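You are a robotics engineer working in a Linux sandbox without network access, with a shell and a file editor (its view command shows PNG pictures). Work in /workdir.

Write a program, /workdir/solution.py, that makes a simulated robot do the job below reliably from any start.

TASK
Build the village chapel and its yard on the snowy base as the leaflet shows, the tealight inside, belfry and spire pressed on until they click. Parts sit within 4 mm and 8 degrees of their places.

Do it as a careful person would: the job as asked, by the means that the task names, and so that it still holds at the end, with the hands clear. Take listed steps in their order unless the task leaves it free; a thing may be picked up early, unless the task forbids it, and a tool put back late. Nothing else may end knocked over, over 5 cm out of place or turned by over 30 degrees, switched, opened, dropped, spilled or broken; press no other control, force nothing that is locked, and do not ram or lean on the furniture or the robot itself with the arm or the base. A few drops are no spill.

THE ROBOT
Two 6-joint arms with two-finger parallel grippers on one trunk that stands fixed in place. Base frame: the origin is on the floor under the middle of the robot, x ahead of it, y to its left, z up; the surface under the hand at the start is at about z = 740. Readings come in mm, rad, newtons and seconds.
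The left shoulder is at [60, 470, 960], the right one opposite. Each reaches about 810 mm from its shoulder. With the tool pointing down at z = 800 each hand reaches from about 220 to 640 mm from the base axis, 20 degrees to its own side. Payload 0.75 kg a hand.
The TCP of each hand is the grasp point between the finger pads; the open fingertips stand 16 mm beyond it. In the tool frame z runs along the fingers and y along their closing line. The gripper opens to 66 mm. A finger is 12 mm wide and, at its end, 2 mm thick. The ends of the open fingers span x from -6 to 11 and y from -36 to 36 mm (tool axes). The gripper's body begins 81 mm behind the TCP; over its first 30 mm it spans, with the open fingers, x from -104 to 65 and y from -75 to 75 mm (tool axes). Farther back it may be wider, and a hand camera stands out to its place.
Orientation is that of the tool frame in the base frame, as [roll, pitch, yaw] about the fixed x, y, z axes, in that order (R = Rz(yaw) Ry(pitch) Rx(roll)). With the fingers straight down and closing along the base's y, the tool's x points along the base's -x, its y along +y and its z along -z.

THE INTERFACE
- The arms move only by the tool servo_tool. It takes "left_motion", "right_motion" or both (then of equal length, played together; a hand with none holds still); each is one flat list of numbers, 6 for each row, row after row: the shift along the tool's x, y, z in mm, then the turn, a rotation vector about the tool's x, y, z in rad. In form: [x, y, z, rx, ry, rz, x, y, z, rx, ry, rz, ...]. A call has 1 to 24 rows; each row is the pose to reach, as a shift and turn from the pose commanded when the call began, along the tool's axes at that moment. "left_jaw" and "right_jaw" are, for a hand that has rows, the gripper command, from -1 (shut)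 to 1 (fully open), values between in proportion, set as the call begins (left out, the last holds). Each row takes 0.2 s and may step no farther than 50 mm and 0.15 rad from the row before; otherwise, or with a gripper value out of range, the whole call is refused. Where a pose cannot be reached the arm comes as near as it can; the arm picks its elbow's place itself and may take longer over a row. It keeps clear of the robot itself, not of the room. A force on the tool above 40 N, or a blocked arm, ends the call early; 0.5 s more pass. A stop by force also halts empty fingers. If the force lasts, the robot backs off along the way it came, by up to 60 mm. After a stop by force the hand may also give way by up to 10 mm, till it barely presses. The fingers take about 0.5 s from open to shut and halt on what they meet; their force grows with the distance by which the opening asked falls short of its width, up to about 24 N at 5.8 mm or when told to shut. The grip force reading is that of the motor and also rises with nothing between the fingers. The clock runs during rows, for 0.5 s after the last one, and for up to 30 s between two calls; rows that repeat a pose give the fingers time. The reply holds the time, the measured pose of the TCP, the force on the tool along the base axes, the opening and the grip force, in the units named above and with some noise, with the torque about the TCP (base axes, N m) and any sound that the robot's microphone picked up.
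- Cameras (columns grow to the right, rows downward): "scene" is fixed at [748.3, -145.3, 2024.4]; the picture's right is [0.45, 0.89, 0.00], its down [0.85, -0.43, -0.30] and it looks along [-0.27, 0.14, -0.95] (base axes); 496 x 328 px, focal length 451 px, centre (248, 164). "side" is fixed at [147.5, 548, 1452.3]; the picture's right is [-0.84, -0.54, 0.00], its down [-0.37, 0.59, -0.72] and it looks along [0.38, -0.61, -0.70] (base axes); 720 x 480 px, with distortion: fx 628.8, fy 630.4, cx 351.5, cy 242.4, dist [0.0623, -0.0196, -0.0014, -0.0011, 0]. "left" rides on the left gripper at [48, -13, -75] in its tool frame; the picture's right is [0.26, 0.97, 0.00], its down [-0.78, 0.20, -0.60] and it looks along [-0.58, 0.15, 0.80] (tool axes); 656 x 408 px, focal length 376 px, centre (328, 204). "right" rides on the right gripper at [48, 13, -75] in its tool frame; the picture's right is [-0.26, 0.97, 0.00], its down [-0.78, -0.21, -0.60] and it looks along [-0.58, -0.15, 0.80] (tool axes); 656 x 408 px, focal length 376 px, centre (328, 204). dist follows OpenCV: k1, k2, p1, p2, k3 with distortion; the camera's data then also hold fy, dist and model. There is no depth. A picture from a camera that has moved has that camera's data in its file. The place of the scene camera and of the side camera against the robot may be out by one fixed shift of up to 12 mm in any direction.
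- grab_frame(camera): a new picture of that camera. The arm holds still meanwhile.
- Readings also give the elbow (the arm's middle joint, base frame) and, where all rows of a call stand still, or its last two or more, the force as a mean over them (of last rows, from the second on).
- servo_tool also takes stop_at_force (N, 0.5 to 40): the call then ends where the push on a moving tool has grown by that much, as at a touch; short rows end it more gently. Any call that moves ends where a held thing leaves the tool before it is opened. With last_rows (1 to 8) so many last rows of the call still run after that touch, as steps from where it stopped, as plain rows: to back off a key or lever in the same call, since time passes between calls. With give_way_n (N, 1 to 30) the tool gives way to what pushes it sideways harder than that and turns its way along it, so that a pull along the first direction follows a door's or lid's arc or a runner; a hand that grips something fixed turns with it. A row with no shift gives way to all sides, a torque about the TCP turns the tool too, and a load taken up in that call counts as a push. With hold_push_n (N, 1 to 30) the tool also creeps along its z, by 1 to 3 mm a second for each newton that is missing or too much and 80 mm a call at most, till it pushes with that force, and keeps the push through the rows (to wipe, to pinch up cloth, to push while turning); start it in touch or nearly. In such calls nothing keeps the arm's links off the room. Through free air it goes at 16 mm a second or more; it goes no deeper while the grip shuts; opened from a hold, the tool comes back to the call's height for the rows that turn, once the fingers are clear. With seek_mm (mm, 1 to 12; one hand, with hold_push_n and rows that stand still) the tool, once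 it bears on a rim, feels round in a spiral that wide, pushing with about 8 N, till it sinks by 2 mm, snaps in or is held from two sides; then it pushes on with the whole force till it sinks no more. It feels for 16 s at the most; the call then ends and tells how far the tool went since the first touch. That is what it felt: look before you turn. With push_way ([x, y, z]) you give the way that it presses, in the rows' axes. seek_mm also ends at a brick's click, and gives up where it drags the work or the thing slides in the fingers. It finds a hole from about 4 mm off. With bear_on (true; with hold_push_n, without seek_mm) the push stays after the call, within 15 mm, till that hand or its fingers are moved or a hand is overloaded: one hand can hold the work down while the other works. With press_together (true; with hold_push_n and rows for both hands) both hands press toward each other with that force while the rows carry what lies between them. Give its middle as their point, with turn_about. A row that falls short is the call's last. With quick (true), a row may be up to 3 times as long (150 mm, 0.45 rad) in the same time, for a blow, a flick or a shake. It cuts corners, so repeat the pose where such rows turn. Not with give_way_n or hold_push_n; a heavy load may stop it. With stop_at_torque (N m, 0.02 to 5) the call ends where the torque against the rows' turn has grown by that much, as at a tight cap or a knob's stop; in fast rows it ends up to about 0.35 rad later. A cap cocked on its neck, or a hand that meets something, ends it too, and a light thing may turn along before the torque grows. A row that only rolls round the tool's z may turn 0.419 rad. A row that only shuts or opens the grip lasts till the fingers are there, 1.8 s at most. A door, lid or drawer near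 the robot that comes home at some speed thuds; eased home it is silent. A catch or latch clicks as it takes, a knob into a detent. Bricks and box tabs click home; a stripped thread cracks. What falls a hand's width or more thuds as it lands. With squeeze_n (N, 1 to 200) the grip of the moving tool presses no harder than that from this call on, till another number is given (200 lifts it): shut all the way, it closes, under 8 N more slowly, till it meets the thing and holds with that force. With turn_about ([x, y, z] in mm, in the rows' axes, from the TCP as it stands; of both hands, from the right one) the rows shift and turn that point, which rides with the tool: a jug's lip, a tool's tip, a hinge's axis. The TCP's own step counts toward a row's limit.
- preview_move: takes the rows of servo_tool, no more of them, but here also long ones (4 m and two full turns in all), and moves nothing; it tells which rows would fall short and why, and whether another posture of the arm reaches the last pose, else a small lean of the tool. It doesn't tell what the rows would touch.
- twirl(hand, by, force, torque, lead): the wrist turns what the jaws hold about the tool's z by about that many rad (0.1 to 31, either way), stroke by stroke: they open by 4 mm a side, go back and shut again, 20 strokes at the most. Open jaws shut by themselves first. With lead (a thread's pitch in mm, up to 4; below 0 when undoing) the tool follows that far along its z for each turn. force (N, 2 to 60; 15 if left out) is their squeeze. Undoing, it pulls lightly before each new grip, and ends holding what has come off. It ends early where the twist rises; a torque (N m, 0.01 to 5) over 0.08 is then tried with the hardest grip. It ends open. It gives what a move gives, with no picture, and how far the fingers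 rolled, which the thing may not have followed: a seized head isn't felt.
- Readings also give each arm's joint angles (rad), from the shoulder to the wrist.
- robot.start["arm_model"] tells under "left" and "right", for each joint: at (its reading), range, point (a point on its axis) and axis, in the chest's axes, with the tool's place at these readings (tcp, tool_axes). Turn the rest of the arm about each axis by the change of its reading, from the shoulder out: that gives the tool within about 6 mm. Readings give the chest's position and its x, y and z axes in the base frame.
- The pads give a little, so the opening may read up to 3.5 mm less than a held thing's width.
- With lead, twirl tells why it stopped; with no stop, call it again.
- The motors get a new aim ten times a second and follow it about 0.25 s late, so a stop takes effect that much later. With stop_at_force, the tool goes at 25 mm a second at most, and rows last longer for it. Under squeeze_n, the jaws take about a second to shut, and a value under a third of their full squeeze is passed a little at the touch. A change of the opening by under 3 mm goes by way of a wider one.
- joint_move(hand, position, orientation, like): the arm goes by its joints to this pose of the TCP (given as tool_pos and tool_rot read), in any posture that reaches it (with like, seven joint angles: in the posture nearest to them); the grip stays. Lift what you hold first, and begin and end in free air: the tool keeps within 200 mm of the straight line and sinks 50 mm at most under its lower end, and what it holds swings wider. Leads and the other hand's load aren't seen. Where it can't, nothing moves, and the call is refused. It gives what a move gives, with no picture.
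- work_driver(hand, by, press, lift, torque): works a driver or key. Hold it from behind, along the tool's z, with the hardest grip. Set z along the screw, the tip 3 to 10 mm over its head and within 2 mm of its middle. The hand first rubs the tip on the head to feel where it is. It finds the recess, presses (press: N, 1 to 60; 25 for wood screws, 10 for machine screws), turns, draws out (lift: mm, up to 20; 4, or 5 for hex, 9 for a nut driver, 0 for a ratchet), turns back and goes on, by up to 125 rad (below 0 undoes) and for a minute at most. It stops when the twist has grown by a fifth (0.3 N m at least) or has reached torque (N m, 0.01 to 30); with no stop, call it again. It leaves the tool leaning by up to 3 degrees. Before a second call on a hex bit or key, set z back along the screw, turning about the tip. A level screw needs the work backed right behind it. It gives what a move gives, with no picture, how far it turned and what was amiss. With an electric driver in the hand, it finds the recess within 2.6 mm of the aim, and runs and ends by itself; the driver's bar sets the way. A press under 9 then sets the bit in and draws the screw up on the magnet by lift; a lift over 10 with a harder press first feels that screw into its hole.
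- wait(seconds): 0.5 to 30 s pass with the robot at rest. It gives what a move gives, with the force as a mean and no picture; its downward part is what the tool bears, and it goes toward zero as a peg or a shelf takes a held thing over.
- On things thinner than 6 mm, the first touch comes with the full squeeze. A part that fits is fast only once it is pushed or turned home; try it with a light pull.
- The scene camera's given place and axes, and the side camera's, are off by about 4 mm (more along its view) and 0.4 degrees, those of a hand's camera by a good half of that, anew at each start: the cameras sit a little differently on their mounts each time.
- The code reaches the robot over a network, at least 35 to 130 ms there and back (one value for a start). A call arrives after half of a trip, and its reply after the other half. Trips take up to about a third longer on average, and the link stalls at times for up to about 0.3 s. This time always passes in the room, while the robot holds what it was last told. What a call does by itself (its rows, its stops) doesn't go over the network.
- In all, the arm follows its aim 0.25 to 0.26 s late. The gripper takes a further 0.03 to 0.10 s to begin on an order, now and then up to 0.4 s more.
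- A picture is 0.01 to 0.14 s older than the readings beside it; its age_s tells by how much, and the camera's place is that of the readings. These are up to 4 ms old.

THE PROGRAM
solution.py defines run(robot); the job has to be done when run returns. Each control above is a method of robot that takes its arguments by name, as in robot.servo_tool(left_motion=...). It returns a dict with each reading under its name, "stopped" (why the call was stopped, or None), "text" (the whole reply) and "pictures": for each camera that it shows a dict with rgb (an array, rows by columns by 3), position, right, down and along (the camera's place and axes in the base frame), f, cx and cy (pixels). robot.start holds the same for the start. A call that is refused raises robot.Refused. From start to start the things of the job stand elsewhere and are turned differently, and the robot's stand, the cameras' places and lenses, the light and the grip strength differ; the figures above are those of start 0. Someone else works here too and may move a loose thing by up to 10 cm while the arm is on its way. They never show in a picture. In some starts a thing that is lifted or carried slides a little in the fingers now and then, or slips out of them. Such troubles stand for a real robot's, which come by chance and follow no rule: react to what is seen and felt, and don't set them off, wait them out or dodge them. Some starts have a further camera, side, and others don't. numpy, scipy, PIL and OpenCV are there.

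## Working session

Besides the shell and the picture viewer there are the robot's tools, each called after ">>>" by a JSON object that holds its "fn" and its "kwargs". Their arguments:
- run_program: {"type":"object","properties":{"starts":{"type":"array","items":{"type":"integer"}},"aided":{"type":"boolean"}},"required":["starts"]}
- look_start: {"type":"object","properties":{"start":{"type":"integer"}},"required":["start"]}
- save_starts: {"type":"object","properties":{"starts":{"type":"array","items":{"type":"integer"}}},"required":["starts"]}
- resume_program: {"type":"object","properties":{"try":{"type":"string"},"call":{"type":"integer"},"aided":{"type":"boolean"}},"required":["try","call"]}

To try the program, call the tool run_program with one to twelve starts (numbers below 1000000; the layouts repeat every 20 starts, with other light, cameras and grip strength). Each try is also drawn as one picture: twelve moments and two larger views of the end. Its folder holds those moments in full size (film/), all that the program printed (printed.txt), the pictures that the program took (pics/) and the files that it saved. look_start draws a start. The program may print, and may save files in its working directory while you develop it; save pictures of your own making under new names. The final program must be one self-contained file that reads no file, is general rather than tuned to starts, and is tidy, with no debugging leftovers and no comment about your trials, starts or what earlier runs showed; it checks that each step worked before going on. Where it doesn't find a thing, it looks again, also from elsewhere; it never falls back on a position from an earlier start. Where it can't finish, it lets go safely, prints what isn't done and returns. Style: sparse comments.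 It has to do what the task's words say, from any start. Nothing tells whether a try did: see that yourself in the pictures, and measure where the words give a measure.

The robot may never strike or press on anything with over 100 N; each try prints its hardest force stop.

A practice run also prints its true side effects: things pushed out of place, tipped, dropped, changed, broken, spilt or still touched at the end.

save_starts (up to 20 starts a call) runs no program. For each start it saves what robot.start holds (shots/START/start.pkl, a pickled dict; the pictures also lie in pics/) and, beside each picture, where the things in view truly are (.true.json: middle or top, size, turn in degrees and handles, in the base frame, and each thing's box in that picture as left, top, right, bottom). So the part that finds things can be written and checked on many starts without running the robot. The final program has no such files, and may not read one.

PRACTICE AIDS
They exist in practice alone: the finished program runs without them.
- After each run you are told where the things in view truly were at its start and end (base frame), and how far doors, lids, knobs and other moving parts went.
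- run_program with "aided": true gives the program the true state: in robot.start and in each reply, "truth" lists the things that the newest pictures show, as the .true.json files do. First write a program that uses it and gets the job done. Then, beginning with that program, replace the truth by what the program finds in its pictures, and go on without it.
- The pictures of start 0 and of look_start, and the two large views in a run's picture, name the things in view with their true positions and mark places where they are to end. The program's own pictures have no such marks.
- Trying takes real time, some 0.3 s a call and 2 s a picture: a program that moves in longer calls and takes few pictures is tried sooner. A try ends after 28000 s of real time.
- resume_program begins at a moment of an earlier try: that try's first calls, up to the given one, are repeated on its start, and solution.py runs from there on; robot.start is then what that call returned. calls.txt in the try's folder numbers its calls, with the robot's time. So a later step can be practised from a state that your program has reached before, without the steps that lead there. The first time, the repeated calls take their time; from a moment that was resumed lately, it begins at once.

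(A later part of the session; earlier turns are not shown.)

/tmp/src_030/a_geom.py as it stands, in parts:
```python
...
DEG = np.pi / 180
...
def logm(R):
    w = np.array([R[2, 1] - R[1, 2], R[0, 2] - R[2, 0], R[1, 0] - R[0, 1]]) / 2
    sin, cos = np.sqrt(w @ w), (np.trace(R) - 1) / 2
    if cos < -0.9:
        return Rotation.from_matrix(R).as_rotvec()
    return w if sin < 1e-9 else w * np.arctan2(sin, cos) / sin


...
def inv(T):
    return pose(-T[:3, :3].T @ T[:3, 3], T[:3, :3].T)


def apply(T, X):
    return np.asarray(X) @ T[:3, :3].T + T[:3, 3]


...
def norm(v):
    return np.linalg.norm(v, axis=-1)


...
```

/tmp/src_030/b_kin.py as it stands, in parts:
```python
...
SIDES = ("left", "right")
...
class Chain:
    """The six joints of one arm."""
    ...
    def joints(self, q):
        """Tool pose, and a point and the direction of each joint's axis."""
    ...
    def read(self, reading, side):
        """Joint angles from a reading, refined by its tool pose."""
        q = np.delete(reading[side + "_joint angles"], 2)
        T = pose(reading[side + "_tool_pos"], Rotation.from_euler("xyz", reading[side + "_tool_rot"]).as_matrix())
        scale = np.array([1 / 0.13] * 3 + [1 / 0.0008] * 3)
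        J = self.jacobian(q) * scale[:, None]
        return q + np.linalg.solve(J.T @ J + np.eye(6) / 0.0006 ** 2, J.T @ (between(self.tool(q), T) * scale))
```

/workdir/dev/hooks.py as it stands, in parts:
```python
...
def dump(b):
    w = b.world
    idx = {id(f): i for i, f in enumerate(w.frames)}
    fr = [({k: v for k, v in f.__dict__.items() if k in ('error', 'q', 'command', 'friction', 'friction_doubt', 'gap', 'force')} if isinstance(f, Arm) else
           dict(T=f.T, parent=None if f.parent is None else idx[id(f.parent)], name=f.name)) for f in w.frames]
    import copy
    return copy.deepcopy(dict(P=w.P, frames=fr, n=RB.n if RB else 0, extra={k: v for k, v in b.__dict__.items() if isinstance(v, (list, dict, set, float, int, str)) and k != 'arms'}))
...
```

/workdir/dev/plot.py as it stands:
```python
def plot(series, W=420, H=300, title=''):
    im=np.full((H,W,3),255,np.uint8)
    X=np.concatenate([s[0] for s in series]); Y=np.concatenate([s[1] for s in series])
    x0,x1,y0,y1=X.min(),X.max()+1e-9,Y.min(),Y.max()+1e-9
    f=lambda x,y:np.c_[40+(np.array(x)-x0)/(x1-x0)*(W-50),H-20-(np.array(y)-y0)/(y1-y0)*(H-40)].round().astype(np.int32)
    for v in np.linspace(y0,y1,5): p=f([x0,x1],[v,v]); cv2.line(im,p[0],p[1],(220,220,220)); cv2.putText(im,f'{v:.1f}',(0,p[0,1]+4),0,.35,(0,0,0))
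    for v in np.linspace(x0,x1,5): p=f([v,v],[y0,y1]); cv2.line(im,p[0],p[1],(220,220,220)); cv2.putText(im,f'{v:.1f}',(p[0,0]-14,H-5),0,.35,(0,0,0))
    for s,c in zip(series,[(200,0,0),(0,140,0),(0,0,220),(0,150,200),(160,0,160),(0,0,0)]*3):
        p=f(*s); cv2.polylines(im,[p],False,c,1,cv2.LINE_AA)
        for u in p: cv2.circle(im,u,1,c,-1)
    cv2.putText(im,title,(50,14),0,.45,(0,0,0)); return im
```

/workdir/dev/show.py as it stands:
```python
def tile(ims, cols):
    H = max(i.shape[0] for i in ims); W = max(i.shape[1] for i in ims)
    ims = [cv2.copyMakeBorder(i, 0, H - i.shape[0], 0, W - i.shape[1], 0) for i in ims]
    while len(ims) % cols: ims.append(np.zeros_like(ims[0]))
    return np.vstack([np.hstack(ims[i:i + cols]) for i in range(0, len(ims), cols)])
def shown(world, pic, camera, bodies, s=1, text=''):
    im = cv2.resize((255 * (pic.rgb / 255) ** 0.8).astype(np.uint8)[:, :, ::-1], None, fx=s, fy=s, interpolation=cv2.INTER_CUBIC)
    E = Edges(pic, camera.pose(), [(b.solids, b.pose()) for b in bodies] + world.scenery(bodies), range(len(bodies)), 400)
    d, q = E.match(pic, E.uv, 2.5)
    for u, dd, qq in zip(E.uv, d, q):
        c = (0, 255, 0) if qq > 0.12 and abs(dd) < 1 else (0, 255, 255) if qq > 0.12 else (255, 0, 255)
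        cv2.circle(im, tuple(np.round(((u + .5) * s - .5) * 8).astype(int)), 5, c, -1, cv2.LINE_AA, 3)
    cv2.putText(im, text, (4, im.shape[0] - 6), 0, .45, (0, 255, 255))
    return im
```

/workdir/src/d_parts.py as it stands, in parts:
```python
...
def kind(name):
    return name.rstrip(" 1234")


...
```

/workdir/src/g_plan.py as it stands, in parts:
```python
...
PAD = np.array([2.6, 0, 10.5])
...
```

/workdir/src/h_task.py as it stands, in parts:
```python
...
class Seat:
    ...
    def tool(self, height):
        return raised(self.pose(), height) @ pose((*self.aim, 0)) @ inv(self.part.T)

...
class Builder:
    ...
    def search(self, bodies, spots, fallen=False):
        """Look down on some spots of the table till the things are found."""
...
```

View /workdir/view/m.png

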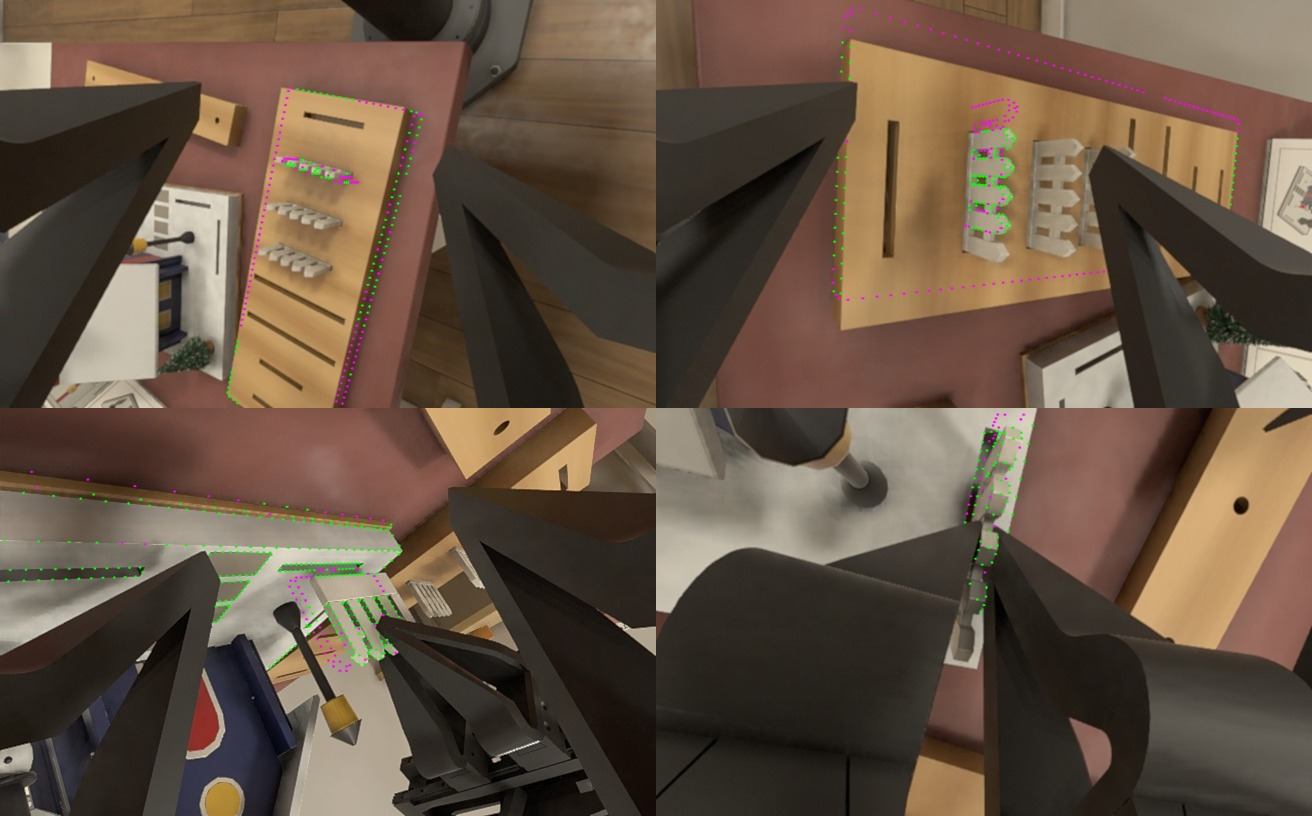

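```bash
cd /workdir && cat > dev/t17.py <<'EOF'
import re,glob,sys,numpy as np
np.set_printoptions(suppress=True,precision=1,linewidth=200)
num=lambda s:np.array(s.split(),float)
rows=[]; low=[]; tot=0
for d in sorted(sum((glob.glob(f'runs/{a}*') for a in sys.argv[1:]),[])):
    L=open(d+'/log.txt').read().splitlines(); name=None; prev=None; k=9
    for l in L:
        m=re.search(r'PLAN (.*?) (left|right) ([\d.]+)',l)
        if m: name,cost=m[1],float(m[3]); k=-1
        m=re.search(r'\[(\d+) .*move (\w+) \w+ at \[(.*?)\] miss \[(.*?)\] dq \[(.*?)\] F \[(.*?)\] gap ([\d.]+)',l)
        if m:
            cur=(m[2],num(m[3]),num(m[4]),float(m[7]),num(m[5]))
            if k==-1 and prev and prev[0]==cur[0] and cur[3]<prev[3]-6 and np.linalg.norm((cur[1]-prev[1])[:2])<10:
                k=0; rows.append([d[5:],m[1],name,cur[0],cost,cur[1]-prev[1],cur[2],cur[4]])
            elif k==0: rows[-1].append(cur[2]); k=9
            prev=cur
        m=re.search(r'view (\d+)_0 (\w+) ([a-z 0-9]+):(\d+)/(\d+) (rack|strip):(\d+)/(\d+) \|',l)
        if m and int(m[8])>=12:
            tot+=1
            if int(m[7])<(0.6 if m[6]=='rack' else 0.55)*int(m[8]): low.append((d[5:],m[1],m[3],m[4]+'/'+m[5],m[7]+'/'+m[8],k))
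print(tot,len(low)); print(low)
for kd in ('gable','wall','fence','tree','lantern','snowman'):
  for side in ('left','right'):
    R=[r for r in rows if kd in r[2] and r[3]==side]
    if R: print(kd,side,len(R),'lateral',np.percentile([np.linalg.norm(r[5][:2]) for r in R],[50,90,100]),'short',np.percentile([r[6][2] for r in R],[0,10,50,90,100]),'second',np.percentile([r[8][2] for r in R],[0,10,50,90,100]))
for r in sorted(rows,key=lambda r:r[6][2]+r[8][2])[:10]: print(*r)
EOF
python dev/t17.py 029 033 036
```

```text
690 12
[('029_start29', '492', 'snowman', '89/100', '44/94', -1), ('036_start41', '619', 'fence 3', '41/53', '88/149', -1), ('036_start43', '426', 'tall tree', '89/112', '11/21', -1), ('036_start46', '637', 'fence 2', '21/42', '42/110', -1), ('036_start46', '639', 'fence 2', '15/42', '5/27', -1), ('036_start46', '643', 'fence 2', '60/97', '22/108', -1), ('036_start46', '645', 'fence 2', '18/42', '8/30', -1), ('036_start46', '649', 'fence 2', '45/84', '20/102', -1), ('036_start46', '651', 'fence 2', '20/42', '8/27', -1), ('036_start46', '819', 'fence 2', '19/38', '8/23', 9), ('036_start53', '108', 'window gable', '137/144', '17/29', -1), ('036_start55', '131', 'window gable', '138/192', '24/44', 9)]
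gable left 53 lateral [0.7 1.6 2.6] short [-8.9 -6.6 -3.3 -0.4  1.9] second [-10.2  -7.1  -2.9  -0.1   1.5]
wall left 52 lateral [0.9 2.1 3.1] short [-2.1 -1.3  0.9  2.   3.5] second [-1.8 -0.6  0.9  2.4  3.5]
fence left 77 lateral [1.1 2.1 3.3] short [-1.6 -0.5  1.2  2.9  4.2] second [-1.1 -0.2  1.3  3.4  4. ]
fence right 31 lateral [1.2 2.5 3.9] short [-11.   -6.   -3.6  -1.   -0.1] second [-17.1  -6.8  -3.8  -0.9   3.3]
tree left 27 lateral [1.  2.5 3.1] short [-4.9 -2.  -0.2  1.7  3. ] second [-3.4 -1.6 -0.6  1.2  2.8]
tree right 52 lateral [1.3 2.3 3.9] short [-3.  -1.2  0.4  2.9  4.2] second [-2.2 -1.8  0.2  2.9  5.2]
lantern left 26 lateral [1.  1.7 2.1] short [-4.7 -3.7 -2.  -0.2  3. ] second [-4.2 -3.6 -2.1 -0.4  1.8]
snowman right 26 lateral [0.9 1.8 2.4] short [-4.8 -4.5 -2.2 -1.1  0.8] second [-6.3 -4.4 -2.5 -1.  -0.7]
036_start46 612 fence 1 right 1.9 [-1.3 -3.7  3.1] [ -1.4  -3.7 -11. ] [ -0.  12.   1. -19.  10.  17.] [ -1.6  -5.5 -17.1]
033_start31 68 door gable left 0.55 [-1.   0.5  4.4] [-1.3  0.6 -8.8] [ 0. 13.  4. -0. -5. -2.] [ -0.3   0.2 -10.2]
036_start53 83 door gable left 0.61 [0.2 0.4 6. ] [ 0.   0.4 -7.7] [ 0. 13. -1. -2. -5.  6.] [-0.3  0.4 -8.8]
036_start51 70 door gable left 0.56 [-0.7  0.7  4.8] [-0.8  0.7 -8.9] [-0. 13.  5. -0. -7.  1.] [-1.3  0.6 -7.5]
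029_start29 86 door gable left 0.55 [-1.5  1.1  5.5] [-1.1  1.  -8.2] [-1. 13.  3.  1. -3. -4.] [-1.6  2.1 -7.5]
029_start62 84 door gable left 0.56 [-0.1  0.8  7.2] [-0.1  0.8 -6.6] [-1. 10.  4. -0. -8.  0.] [-0.8  0.5 -7.2]
033_start31 491 fence 1 right 2.1 [-0.4 -0.8  7.9] [-0.6 -1.1 -5.9] [ -0.   8.   2.   9.  -2. -11.] [ 0.4 -1.4 -7.8]
029_start64 69 door gable left 0.61 [-0.5  0.8  7.7] [-0.1  0.9 -6.1] [-0. 12. -3. -3.  0.  1.] [-0.9  0.6 -7.2]
036_start47 540 fence 1 right 1.5 [-0.4 -1.2  7.8] [-0.6 -1.6 -6.6] [-0.  8.  3.  3. -1. -6.] [-0.9 -1.3 -6.7]
033_start32 84 door gable left 0.58 [-0.7  0.   7.3] [-0.1 -0.2 -6.8] [-0. 16. -6.  2.  1. -4.] [-1.6 -0.2 -6.5]
```

```bash
cd /workdir && cat > dev/t18.py <<'EOF'
exec(open('dev/env.py').read())
ch={s:Chain(s) for s in SIDES}
D={}
for d in sorted(glob.glob('runs/036_*')+glob.glob('runs/033_*')):
    for r in pickle.load(open(d+'/sent.pkl','rb')):
        cs=np.vstack([r['c0'],r['cs']]); dq=r['q']-r['q0']; T=ch[r['side']].tool(r['q']); lever=norm(T[:2,3]-ch[r['side']].shoulder[:2])
        _,pts,_=ch[r['side']].joints(r['q']); wl=norm(pts[4][:2]-pts[1][:2]); fl=norm(pts[4][:2]-pts[2][:2])
        for j in (1,2):
            st=np.diff(cs[:,j]); st=st[abs(st)>1e-6]
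            if len(st) and abs(dq[j])>0.006 and (np.sign(st[-4:])==np.sign(dq[j])).all():
                D.setdefault((j,d,r['side']),[]).append((np.sign(dq[j]),lever,wl,fl,abs(dq[j]),1000*(cs[-1,j]-r['q'][j])))
for j in (1,2):
  for name,f in (('const',lambda s,l,w,fl,m:[1+0*s,l,s]),('lever',lambda s,l,w,fl,m:[1+0*s,l,s,s*l]),('wrist',lambda s,l,w,fl,m:[1+0*s,l,w,s,s*w]),('both',lambda s,l,w,fl,m:[1+0*s,l,w,fl,s,s*l,s*w,s*fl]),('size',lambda s,l,w,fl,m:[1+0*s,l,s,s*l,s*np.minimum(m,.1)*10])):
    C=[];R=[]
    for k,L in D.items():
        if k[0]!=j: continue
        s,l,w,fl,m,e=np.array(L).T; A=np.array(f(s,(l-500)/100,(w-450)/100,(fl-250)/100,m)).T; c=np.linalg.lstsq(A,e,rcond=None)[0]; C.append(c); R.append((e-A@c).std())
    print(j,name,'coef',np.mean(C,0),'sd',np.std(C,0),'res',np.mean(R).round(2))
L=np.vstack([v for k,v in D.items() if k[0]==1])
for lo in range(200,760,60):
    k=(L[:,1]>lo)&(L[:,1]<lo+60); print(lo,[(int((k&(L[:,0]==s)).sum()),round(L[k&(L[:,0]==s),5].mean(),1)) for s in (1,-1) if (k&(L[:,0]==s)).any()])
EOF
python dev/t18.py
```

```text
1 const coef [-22.68  -5.71  20.11] sd [0.98 0.78 0.93] res 5.5
1 lever coef [-24.13  -5.42  19.73   3.22] sd [0.99 0.68 0.92 0.54] res 4.41
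1 wrist coef [-23.59  -1.05  -4.95  19.79   3.09] sd [0.96 1.08 1.27 0.99 0.57] res 3.79
1 both coef [-24.05  -1.39  -4.74   2.58  20.3    0.36   2.61  -1.97] sd [0.94 1.52 1.88 1.67 1.02 0.92 1.05 1.65] res 3.66
1 size coef [-24.16  -5.3   20.45   3.07  -1.33] sd [0.97 0.72 1.02 0.54 0.98] res 4.38
2 const coef [-6.27 -0.04  6.03] sd [1.8  0.98 1.03] res 7.07
2 lever coef [-6.46  0.14  6.25 -0.52] sd [1.71 1.08 0.94 0.61] res 7.03
2 wrist coef [-6.51  0.14  0.02  6.3  -0.57] sd [1.73 2.28 2.38 1.13 0.8 ] res 6.99
2 both coef [-6.02  0.4   0.18 -2.75  6.11 -0.39 -0.56  1.5 ] sd [1.6  2.36 2.46 2.67 1.15 1.36 1.46 2.51] res 6.91
2 size coef [-6.53  0.42  4.76 -0.27  2.62] sd [1.71 1.11 1.4  0.6  1.82] res 6.94
200 []
260 [(28, np.float64(-0.2)), (2, np.float64(-28.1))]
320 [(81, np.float64(-1.9)), (658, np.float64(-27.1))]
380 [(292, np.float64(-2.9)), (190, np.float64(-42.2))]
440 [(330, np.float64(-3.8)), (213, np.float64(-44.6))]
500 [(825, np.float64(-4.4)), (296, np.float64(-47.9))]
560 [(625, np.float64(-6.6)), (222, np.float64(-51.7))]
620 [(744, np.float64(-7.9)), (227, np.float64(-53.5))]
680 [(93, np.float64(-8.2)), (42, np.float64(-55.6))]
740 []
```

```bash
cd /workdir && cat > dev/t19.py <<'EOF'
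exec(open('dev/env.py').read())
ch={s:Chain(s) for s in SIDES}
D={}
for d in sorted(glob.glob('runs/036_*')+glob.glob('runs/033_*')):
    for r in pickle.load(open(d+'/sent.pkl','rb')):
        cs=np.vstack([r['c0'],r['cs']]); dq=r['q']-r['q0']; T=ch[r['side']].tool(r['q']); lever=norm(T[:2,3]-ch[r['side']].shoulder[:2])
        _,pts,_=ch[r['side']].joints(r['q']); out=pts[4][:2]-pts[1][:2]; wl=norm(out); fl=(pts[4][:2]-pts[2][:2])@out/wl; tl=(T[:2,3]-pts[4][:2])@out/wl
        for j in range(6):
            st=np.diff(cs[:,j]); st=st[abs(st)>1e-6]
            if len(st) and abs(dq[j])>0.006 and (np.sign(st[-4:])==np.sign(dq[j])).all():
                D.setdefault((j,d,r['side']),[]).append((np.sign(dq[j]),(lever-500)/100,(wl-450)/100,(fl-250)/100,tl/100,min(norm(dq),.6),1000*(cs[-1,j]-r['q'][j])))
pickle.dump(D,open('view/fr.pkl','wb'))
def fit(j,f,fixed=None):
    A=[];y=[];M=[]
    for k,L in D.items():
        if k[0]!=j: continue
        s,l,w,fl,tl,m,e=np.array(L).T; X=np.array(f(s,l,w,fl,tl)).T
        if fixed: e=e-fixed(s,l,w,fl,tl)
        A.append(np.diff(X,axis=0)); y.append(np.diff(e)); M.append(m[1:])
    A,y,M=np.vstack(A),np.concatenate(y),np.concatenate(M); w=np.ones(len(y))
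    for _ in range(5):
        c=np.linalg.lstsq(A*w[:,None],y*w,rcond=None)[0]; r=y-A@c; w=1/np.sqrt(1+(r/6)**2)
    return c,'small',r[M<.15].std().round(2),'big',r[M>=.15].std().round(2)
for j in range(6):
    print(j,'const',*fit(j,lambda s,l,w,fl,tl:[s],lambda s,l,w,fl,tl:l*[0,-3.8,1.7,0,0,0][j]))
    print(j,'wrist',*fit(j,lambda s,l,w,fl,tl:[s,w,s*w]))
    print(j,'lever',*fit(j,lambda s,l,w,fl,tl:[s,l,s*l]))
    print(j,'all  ',*fit(j,lambda s,l,w,fl,tl:[s,w,fl,tl,s*w,s*fl,s*tl]))
EOF
python dev/t19.py
```

```text
0 const [2.36] small 3.73 big 3.61
0 wrist [ 2.22  0.2  -0.04] small 3.59 big 3.6
0 lever [ 2.22  0.19 -0.07] small 3.59 big 3.61
0 all   [ 2.13  0.1   0.21  0.13 -0.17  0.65 -0.03] small 3.5 big 3.61
1 const [18.8] small 6.05 big 9.3
1 wrist [20.19 -6.43  2.73] small 5.01 big 5.72
1 lever [20.15 -6.43  2.74] small 5.3 big 6.2
1 all   [20.09 -6.18  3.54 -2.13  3.   -2.23  0.89] small 4.97 big 5.48
2 const [6.52] small 9.87 big 10.3
2 wrist [ 5.91 -0.46 -0.94] small 9.46 big 9.71
2 lever [ 5.8  -0.52 -0.79] small 9.49 big 9.7
2 all   [ 5.73 -0.33 -5.45  0.25 -1.14  1.73 -0.55] small 9.49 big 9.51
3 const [2.81] small 6.28 big 6.19
3 wrist [ 2.74  0.5  -0.5 ] small 6.12 big 6.23
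3 lever [ 2.78  0.33 -0.59] small 6.11 big 6.22
3 all   [ 2.77  0.33 -1.64 -1.   -0.58  2.34 -1.63] small 5.89 big 6.14
4 const [2.87] small 6.85 big 6.49
4 wrist [ 3.23  0.77 -0.6 ] small 6.82 big 6.46
4 lever [ 2.99  0.28 -0.4 ] small 6.81 big 6.51
4 all   [ 3.21  0.37 -0.62 -2.91 -0.58 -0.41 -0.2 ] small 6.79 big 6.23
5 const [2.75] small 6.36 big 6.61
5 wrist [ 2.91 -0.21 -0.55] small 6.33 big 6.56
5 lever [ 2.83 -0.13 -0.51] small 6.32 big 6.56
5 all   [ 2.88 -0.14  0.62  0.45 -0.63  0.94 -0.62] small 6.27 big 6.56
```

```bash
cd /workdir && awk -F'[][ ]' '$2>=385 && $2<=407' runs/036_start46/log.txt | grep -E "PLAN|move|BACK|_0 " | cut -c1-170 | tail -14; echo; awk -F'[][ ]' '$2>=86 && $2<=108' runs/036_start55/log.txt | grep -E "PLAN|move|BACK|_0 " | cut -c1-170 | tail -16; grep "PLAN wind" runs/036_start55/log.txt; grep "PLAN tree 1" runs/036_start46/log.txt;  cat src/b_kin.py
```

```text
[401 590s]   view 401_4 right tree 1:20/39 base:219/219 |u| 0.6 moved [ 0.16  0.18 -0.12  0.1  -0.19 -0.01]
[401 590s]   view 401_5 right tree 1:28/47 base:219/219 |u| 0.6 moved [-0.03  0.    0.16  0.01 -0.    0.  ]
[402 591s]   move left True at [560.7 113.7 794.9] miss [ 3.   -1.3   8.88] dq [ -1. -12.  -5.  -1.   1.   2.] F [-7.6  5.8  7.9] gap 27.3
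[403 592s]   move left True at [560.4 113.1 794.9] miss [ 4.48 -3.01 11.32] dq [ -1. -10. -15.   4.   2.  -3.] F [-4.3  3.4 11.8] gap 27.3
[404 594s]   move left True at [560.2 113.1 794.5] miss [ 5.95 -4.77 13.44] dq [ -0.  -6. -31.   5.   8.   3.] F [ 2.7  0.  15.6] gap 27.3
[407 596s]   view 406_0 right tree 1:23/43 base:219/219 |u| 0.6 moved [-0.1  -0.09  0.22  0.08 -0.14  0.01]
[407 596s]   view 406_1 right tree 1:21/54 base:219/219 |u| 0.5 moved [ 0.01  0.04 -0.09 -0.02 -0.1  -0.  ]
[407 596s]   view 406_2 right tree 1:21/50 base:219/219 |u| 0.5 moved [ 0.1   0.    0.12 -0.08  0.15  0.01]
[407 596s]   view 406_3 right tree 1:22/38 base:219/219 |u| 0.6 moved [-0.43 -0.08 -0.1  -0.11  0.48 -0.01]
[407 596s]   view 406_4 right tree 1:18/26 base:219/219 |u| 0.6 moved [ 0.12  0.16 -0.2   0.09 -0.2  -0.01]
[407 597s]   view 406_5 right tree 1:19/26 base:219/219 |u| 0.7 moved [ 0.12  0.26 -0.44  0.27 -0.3  -0.03]
[407 597s]   view 407_0 left tree 1:30/71 base:46/46 |u| 0.4 moved [ 0.17 -0.02 -0.01  0.    0.04  0.01]
[407 597s]   view 407_1 left base:46/46 |u| 0.3 moved [-0.16  0.02 -0.04  0.   -0.   -0.02]
[407 597s] BACK the place of the tree is out of reach

[95 191s]   move right True at [ 390.5 -433.7 1155.1] miss [0.84 0.17 2.76] dq [  1.   2. -11.  -2.   4.   3.] F [ 0.2  0.5 -2.2] gap 66.2
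[95 192s] PLAN window gable left 0.95 base [-20.  62. -10.] [-14.   0.  87.] 5 45
[96 195s]   move left True at [555.4 259.9 873.5] miss [0.66 2.29 0.92] dq [-4. -4.  4. -0. -1. -1.] F [ 9.8 -3.3  0. ] gap 66.1
[97 196s]   view 97_0 left window gable:102/133 rack:43/43 |u| 0.7 moved [-0.18 -0.24 -0.06 -0.1  -0.   -0.03]
[97 196s] PLAN window gable left 0.95 base [-20.  62. -10.] [-14.   0.  87.] 5 45
[98 198s]   move left True at [561.2 235.8 878. ] miss [-0.24  0.62  0.83] dq [ 0. -5.  3. -4. -3.  1.] F [ 1.6 -0.5  1.8] gap 19.9
[99 199s]   view 99_0 left window gable:43/49 rack:0/0 |u| 0.9 moved [-0.42  0.06 -0.35  0.09  0.02  0.24]
[100 200s]   move left True at [562.5 235.7 854.2] miss [1.14 0.18 0.04] dq [ 0.  2. -6. -5. -0.  3.] F [0.9 0.7 1.9] gap 19.9
[101 200s]   move left True at [561.5 235.7 849.9] miss [ 0.2   0.19 -1.35] dq [ 1.  2. -1. -4. -3. -0.] F [0.1 0.9 1.7] gap 19.9
[102 201s]   move left True at [560.5 235.5 841. ] miss [-0.84  0.03 -1.17] dq [ -1.  -1.  10.  11.  -5. -14.] F [0.7 0.5 0.9] gap 19.9
[103 202s]   view 103_0 left window gable:70/88 |u| 0.4 moved [ 0.23 -0.09 -0.1   0.    0.03  0.  ]
[105 204s]   move left True at [560.5 235.6 855.1] miss [-0.09  0.36  0.1 ] dq [-0. -2.  4.  1. -4. -1.] F [ 0.2 -0.3 -2.7] gap 3.7
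[106 204s]   move left True at [560.9 235.3 878.1] miss [ 0.4  -0.25  0.99] dq [ 0. -0. -3. -0.  1.  5.] F [-0.4  0.  -2.8] gap 3.7
[107 205s]   move left True at [542.5   1.9 880.1] miss [-2.39 -3.27  1.04] dq [ 7. -0. -3. -3. -0. 11.] F [-7.4  5.2  0. ] gap 3.7
[108 206s]   view 108_0 left window gable:16/27 base:54/62 |u| 2.7 moved [ 0.43  8.45 -0.05  4.92 -0.31  3.86]
[108 206s] BACK the place of the window gable is out of reach
[95 192s] PLAN window gable left 0.95 base [-20.  62. -10.] [-14.   0.  87.] 5 45
[97 196s] PLAN window gable left 0.95 base [-20.  62. -10.] [-14.   0.  87.] 5 45
[161 274s] PLAN window gable left 0.95 base [-20.  62. -10.] [-14.   0.  87.] 5 45
[163 277s] PLAN window gable left 0.95 base [-20.  62. -10.] [-14.   0.  87.] 5 45
[373 556s] PLAN tree 1 left 1.09 base [-106.   65.  -10.] [ 0.  0. 24.] 22 15
[377 565s] PLAN tree 1 left 1.09 base [-106.   65.  -10.] [ 0.  0. 24.] 22 15
[432 636s] PLAN tree 1 left 1.11 base [-106.   65.  -10.] [ 0.  0. 24.] 22 15
[434 642s] PLAN tree 1 left 1.1 base [-106.   65.  -10.] [ 0.  0. 24.] 22 15


# ---------------------------------------------------------------- arm geometry

SIDES = ("left", "right")
LINKS = np.array([[0, 0, 0], [0, 0, 0], [59.55, 0, 300], [0, 0, 200], [0, 0, 100], [0, 0, 0]])
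UPPER, FORE, HAND = np.hypot(59.55, 300), 300.0, 200.0
ELBOW = np.arctan2(59.55, 300)
Q_LOW = np.array([-2.9, -1.7, ELBOW + 0.12, -2.95, -1.75, -2.95])
Q_HIGH = np.array([2.9, 1.195, 2.9, 2.95, 2.1, 2.95])


class Chain:
    """The six joints of one arm."""

    def __init__(self, side):
        self.sign = -1 if side == "left" else 1
        self.shoulder = np.array([60.0, -470.0 * self.sign, 960.0])
        self.axes = np.array([EZ * self.sign, EY, EY, EZ * self.sign, EY, EZ * self.sign])

    def joints(self, q):
        """Tool pose, and a point and the direction of each joint's axis."""
        R, p = np.eye(3), self.shoulder
        points, axes = np.empty((6, 3)), np.empty((6, 3))
        for i, axis in enumerate(self.axes):
            points[i] = p = p + R @ LINKS[i]
            axes[i] = R @ axis
            c, s = np.cos(q[i]), np.sin(q[i]) * axis.sum()
            R = R @ np.array([[c, -s, 0], [s, c, 0], [0, 0, 1]] if axis[2] else [[c, 0, s], [0, 1, 0], [-s, 0, c]])
        return pose(p + HAND * R[:, 2], R), points, axes

    def tool(self, q):
        return self.joints(q)[0]

    def jacobian(self, q):
        """Shift and turn of the tool, along its own axes, for each joint."""
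        T, points, axes = self.joints(q)
        return np.vstack([(np.cross(axes, T[:3, 3] - points) @ T[:3, :3]).T, (axes @ T[:3, :3]).T])

    def solve(self, T, near=None):
        """Elbow-up joint angles for a tool pose, or None."""
        w = T[:3, 3] - HAND * T[:3, 2] - self.shoulder
        bend = (w @ w - UPPER ** 2 - FORE ** 2) / (2 * UPPER * FORE)
        if abs(bend) >= 1:
            return None
        bend, swing = np.arccos(bend), np.arctan2(w[1], w[0])
        lift = np.arctan2(np.hypot(w[0], w[1]), w[2]) - np.arctan2(FORE * np.sin(bend), UPPER + FORE * np.cos(bend))
        M = (expm((0, 0, swing)) @ expm((0, lift + bend, 0))).T @ T[:3, :3]
        near = np.array([0, 0, 0, 0, 1, 0]) if near is None else near
        options = []
        for s in (1, -1):
            q = np.array([swing, lift - ELBOW, bend + ELBOW, np.arctan2(s * M[1, 2], s * M[0, 2]),
                          s * np.arccos(np.clip(M[2, 2], -1, 1)), np.arctan2(s * M[2, 1], -s * M[2, 0])])
            q[[0, 3, 5]] *= self.sign
            options.append(q)
        return min(options, key=lambda q: abs(q - near)[3:5].sum())

    def read(self, reading, side):
        """Joint angles from a reading, refined by its tool pose."""
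        q = np.delete(reading[side + "_joint angles"], 2)
        T = pose(reading[side + "_tool_pos"], Rotation.from_euler("xyz", reading[side + "_tool_rot"]).as_matrix())
        scale = np.array([1 / 0.13] * 3 + [1 / 0.0008] * 3)
        J = self.jacobian(q) * scale[:, None]
        return q + np.linalg.solve(J.T @ J + np.eye(6) / 0.0006 ** 2, J.T @ (between(self.tool(q), T) * scale))
```

```bash
cd /workdir && awk -F'[][ ]' '$2>=386 && $2<=407' runs/036_start46/log.txt | grep -E "peck|seat|merits|move |_0 " | cut -c1-160 | head -32; cat > dev/t20.py <<'EOF'
exec(open('dev/env.py').read())
out={}
for d in sorted(glob.glob('runs/036_*')+glob.glob('runs/033_*')):
    rec={}
    for f in sorted(glob.glob(d+'/v/*_0.pkl')):
        s=pickle.load(open(f,'rb'))['state']
        for x in s['frames']:
            if 'name' in x and x['name']!='camera' and x['parent'] is not None and 'q' in s['frames'][x['parent']]: rec.setdefault(x['name'],[]).append(x['T'])
    for name,L in rec.items():
        T0,T1=L[0],L[-1]; pad=apply(inv(T0),PAD); n=T1[:3,1]*np.sign(T1[1,1])
        out.setdefault(kind(name),[]).append(np.r_[apply(T1,pad)-PAD,logm(T1[:3,:3]@T0[:3,:3].T)/DEG,n[[2,0]]/DEG,T1[1,2]/DEG])
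for k,v in out.items(): print(f'{k:13s}',len(v),'rms',np.sqrt(np.median(np.square(v),0))*1.48,'max',abs(np.array(v)).max(0).round(1))
EOF
python dev/t20.py
```

```text
[386 571s]   move left True at [323.5  13.  780.6] miss [-0.55 -1.63  0.81] dq [ 2.  1. -5.  1.  0.  4.] F [-2.5  4.1 -1.5] gap 45.9
[388 573s]   move left True at [325.4  10.5 797. ] miss [ 0.89 -0.82 -1.86] dq [ -0.  12. -17.  -2.   7.   1.] F [ 0.  -0.6 -3.1] gap 27.3
[389 573s]   move left True at [325.5  10.2 817.6] miss [ 0.14 -0.3  -1.45] dq [-0.  4. -4.  0. -0. -1.] F [ 0.1 -2.1 -1.7] gap 27.3
[391 579s]   move left True at [554.6 116.1 822.1] miss [-2.55 -0.06 -1.77] dq [  2.  -8.  22.   1. -11.  -7.] F [-6.1  3.4  0.5] gap 27.3
[392 579s]   view 392_0 left tree 1:30/53 base:65/65 |u| 1.1 moved [-0.04  0.03  0.28 -0.23  1.76 -0.02]
[393 580s]   move left True at [557.8 115.7 809.2] miss [0.12 0.49 0.53] dq [-0.  3. -7. -1.  8. -1.] F [-7.4  5.1  0.6] gap 27.3
[394 583s]   move right True at [401.3  47.6 895.8] miss [-2.81 -3.9  -7.75] dq [ 1. -1. 24. -3. -7.  8.] F [-4.2 -5.  -0.7] gap 65.4
[395 584s]   view 395_0 right tree 1:33/66 base:219/219 |u| 1.5 moved [-0.09 -0.18  0.63  0.45 -0.49 -0.04]
[396 585s]   move left True at [558.5 113.8 806.3] miss [ 0.79 -1.23  1.82] dq [  1.   5. -16.   0.   9.   1.] F [ 9.9 -6.2 -1.4] gap 27.3
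[398 586s]   view 397_0 right tree 1:28/59 base:219/219 |u| 0.9 moved [-0.06  0.12 -0.11  0.01  0.09 -0.  ]
[398 587s]   view 398_0 left tree 1:17/47 base:53/55 |u| 0.5 moved [-0.03 -0.02 -0.08 -0.07  0.07  0.01]
[399 588s]   move left True at [558.1 115.2 802.6] miss [0.44 0.19 1.51] dq [-1. -3.  2. -0. -1. -2.] F [ 2.2 -2.2  0.3] gap 27.3
[399 588s] peck 0 [ 0.23 -0.47 14.03 -0.15  0.04 -0.07] [0. 0.]
[400 588s]   move left True at [558.5 115.  796.6] miss [0.85 0.01 1.02] dq [-1. -0. -2. -1. -0.  0.] F [-5.9  3.9  1. ] gap 27.3
[401 589s]   view 401_0 right tree 1:27/46 base:219/219 |u| 0.6 moved [-0.03  0.01  0.16  0.01  0.01  0.  ]
[401 590s] merits [0.59 0.35 0.44 0.53 0.45] 
[402 591s]   move left True at [560.7 113.7 794.9] miss [ 3.   -1.3   8.88] dq [ -1. -12.  -5.  -1.   1.   2.] F [-7.6  5.8  7.9] gap 27.3
[402 591s] seat [-1.05 -3.74  6.47 -0.84  0.34  0.12] [-7.6  5.8  7.9] 
[403 592s]   move left True at [560.4 113.1 794.9] miss [ 4.48 -3.01 11.32] dq [ -1. -10. -15.   4.   2.  -3.] F [-4.3  3.4 11.8] gap 27.3
[403 592s] seat [-1.93 -3.71  6.48 -1.17  0.76 -0.04] [-4.3  3.4 11.8] 
[404 594s]   move left True at [560.2 113.1 794.5] miss [ 5.95 -4.77 13.44] dq [ -0.  -6. -31.   5.   8.   3.] F [ 2.7  0.  15.6] gap 27.3
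[404 594s] seat [-2.09 -3.63  6.15 -1.32  0.95  0.16] [ 2.7  0.  15.6] 
[407 596s]   view 406_0 right tree 1:23/43 base:219/219 |u| 0.6 moved [-0.1  -0.09  0.22  0.08 -0.14  0.01]
[407 596s] merits [0.56 0.37 0.4  0.51 0.58] NOTE pivot
[407 597s]   view 407_0 left tree 1:30/71 base:46/46 |u| 0.4 moved [ 0.17 -0.02 -0.01  0.    0.04  0.01]
[407 597s] seated [-10.1   -8.92  15.94  -4.41  11.61  -0.27]
tealight      18 rms [ 0.36  0.09  0.66  0.82  0.79  0.16 24.04 53.8   0.74] max [ 0.8  0.3  1.1  1.5  3.2  0.4 31.3 51.9  1.3]
door gable    18 rms [1.   0.12 1.87 0.18 1.4  0.75 0.34 0.8  0.3 ] max [3.8 0.4 4.4 1.5 4.2 1.2 1.2 1.2 0.9]
window gable  18 rms [0.64 0.18 1.6  0.4  0.38 0.45 0.33 0.36 0.24] max [1.2 0.3 2.6 1.2 1.7 0.6 1.2 0.5 1. ]
wall          36 rms [1.16 0.16 0.71 0.61 0.41 0.37 0.7  0.38 0.52] max [6.1 0.6 8.  1.  6.2 1.4 1.  1.2 1. ]
roof          18 rms [ 0.59  0.13  0.17  0.73  0.7   0.19 55.23 64.34  0.7 ] max [ 1.4  0.2  1.6  1.2  4.4  0.6 43.8 49.8  1.4]
belfry        18 rms [ 0.53  0.15  0.46  0.45  0.35  0.27 35.17 69.65  0.37] max [ 1.5  0.3  1.   1.9  1.   1.7 33.1 51.9  2.6]
spire         18 rms [ 0.52  0.15  0.67  0.43  0.62  0.13 33.35 51.52  0.65] max [ 2.   0.4  1.3  1.1  2.3  0.3 35.5 49.6  1. ]
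tree          36 rms [ 0.34  0.07  0.98  0.76  0.65  0.04  5.5  22.4   0.65] max [ 1.5  3.   7.1 14.9  4.8 57.9 20.6 55.3  2.7]
tall tree     18 rms [ 0.56  0.08  0.75  0.7   0.95  0.12 15.66 59.7   0.81] max [ 0.9  0.2  1.5  1.2 13.1  0.2 33.5 47.5  1.4]
lantern       18 rms [0.46 0.1  1.16 1.25 0.88 0.19 1.45 0.33 1.15] max [ 1.9  0.2  5.3  2.6  2.2  0.4 16.1 23.6  2.8]
snowman       18 rms [ 0.91  0.12  0.9   0.82  2.2   0.1  23.13 56.31  0.54] max [ 1.2  0.6  1.5  2.6  4.1  0.5 19.  46.6  2.9]
fence         70 rms [0.42 0.09 1.15 0.28 0.62 0.17 0.28 0.24 0.25] max [ 11.    0.3   6.   61.2   9.9 169.2  32.3  54.    0.8]
```

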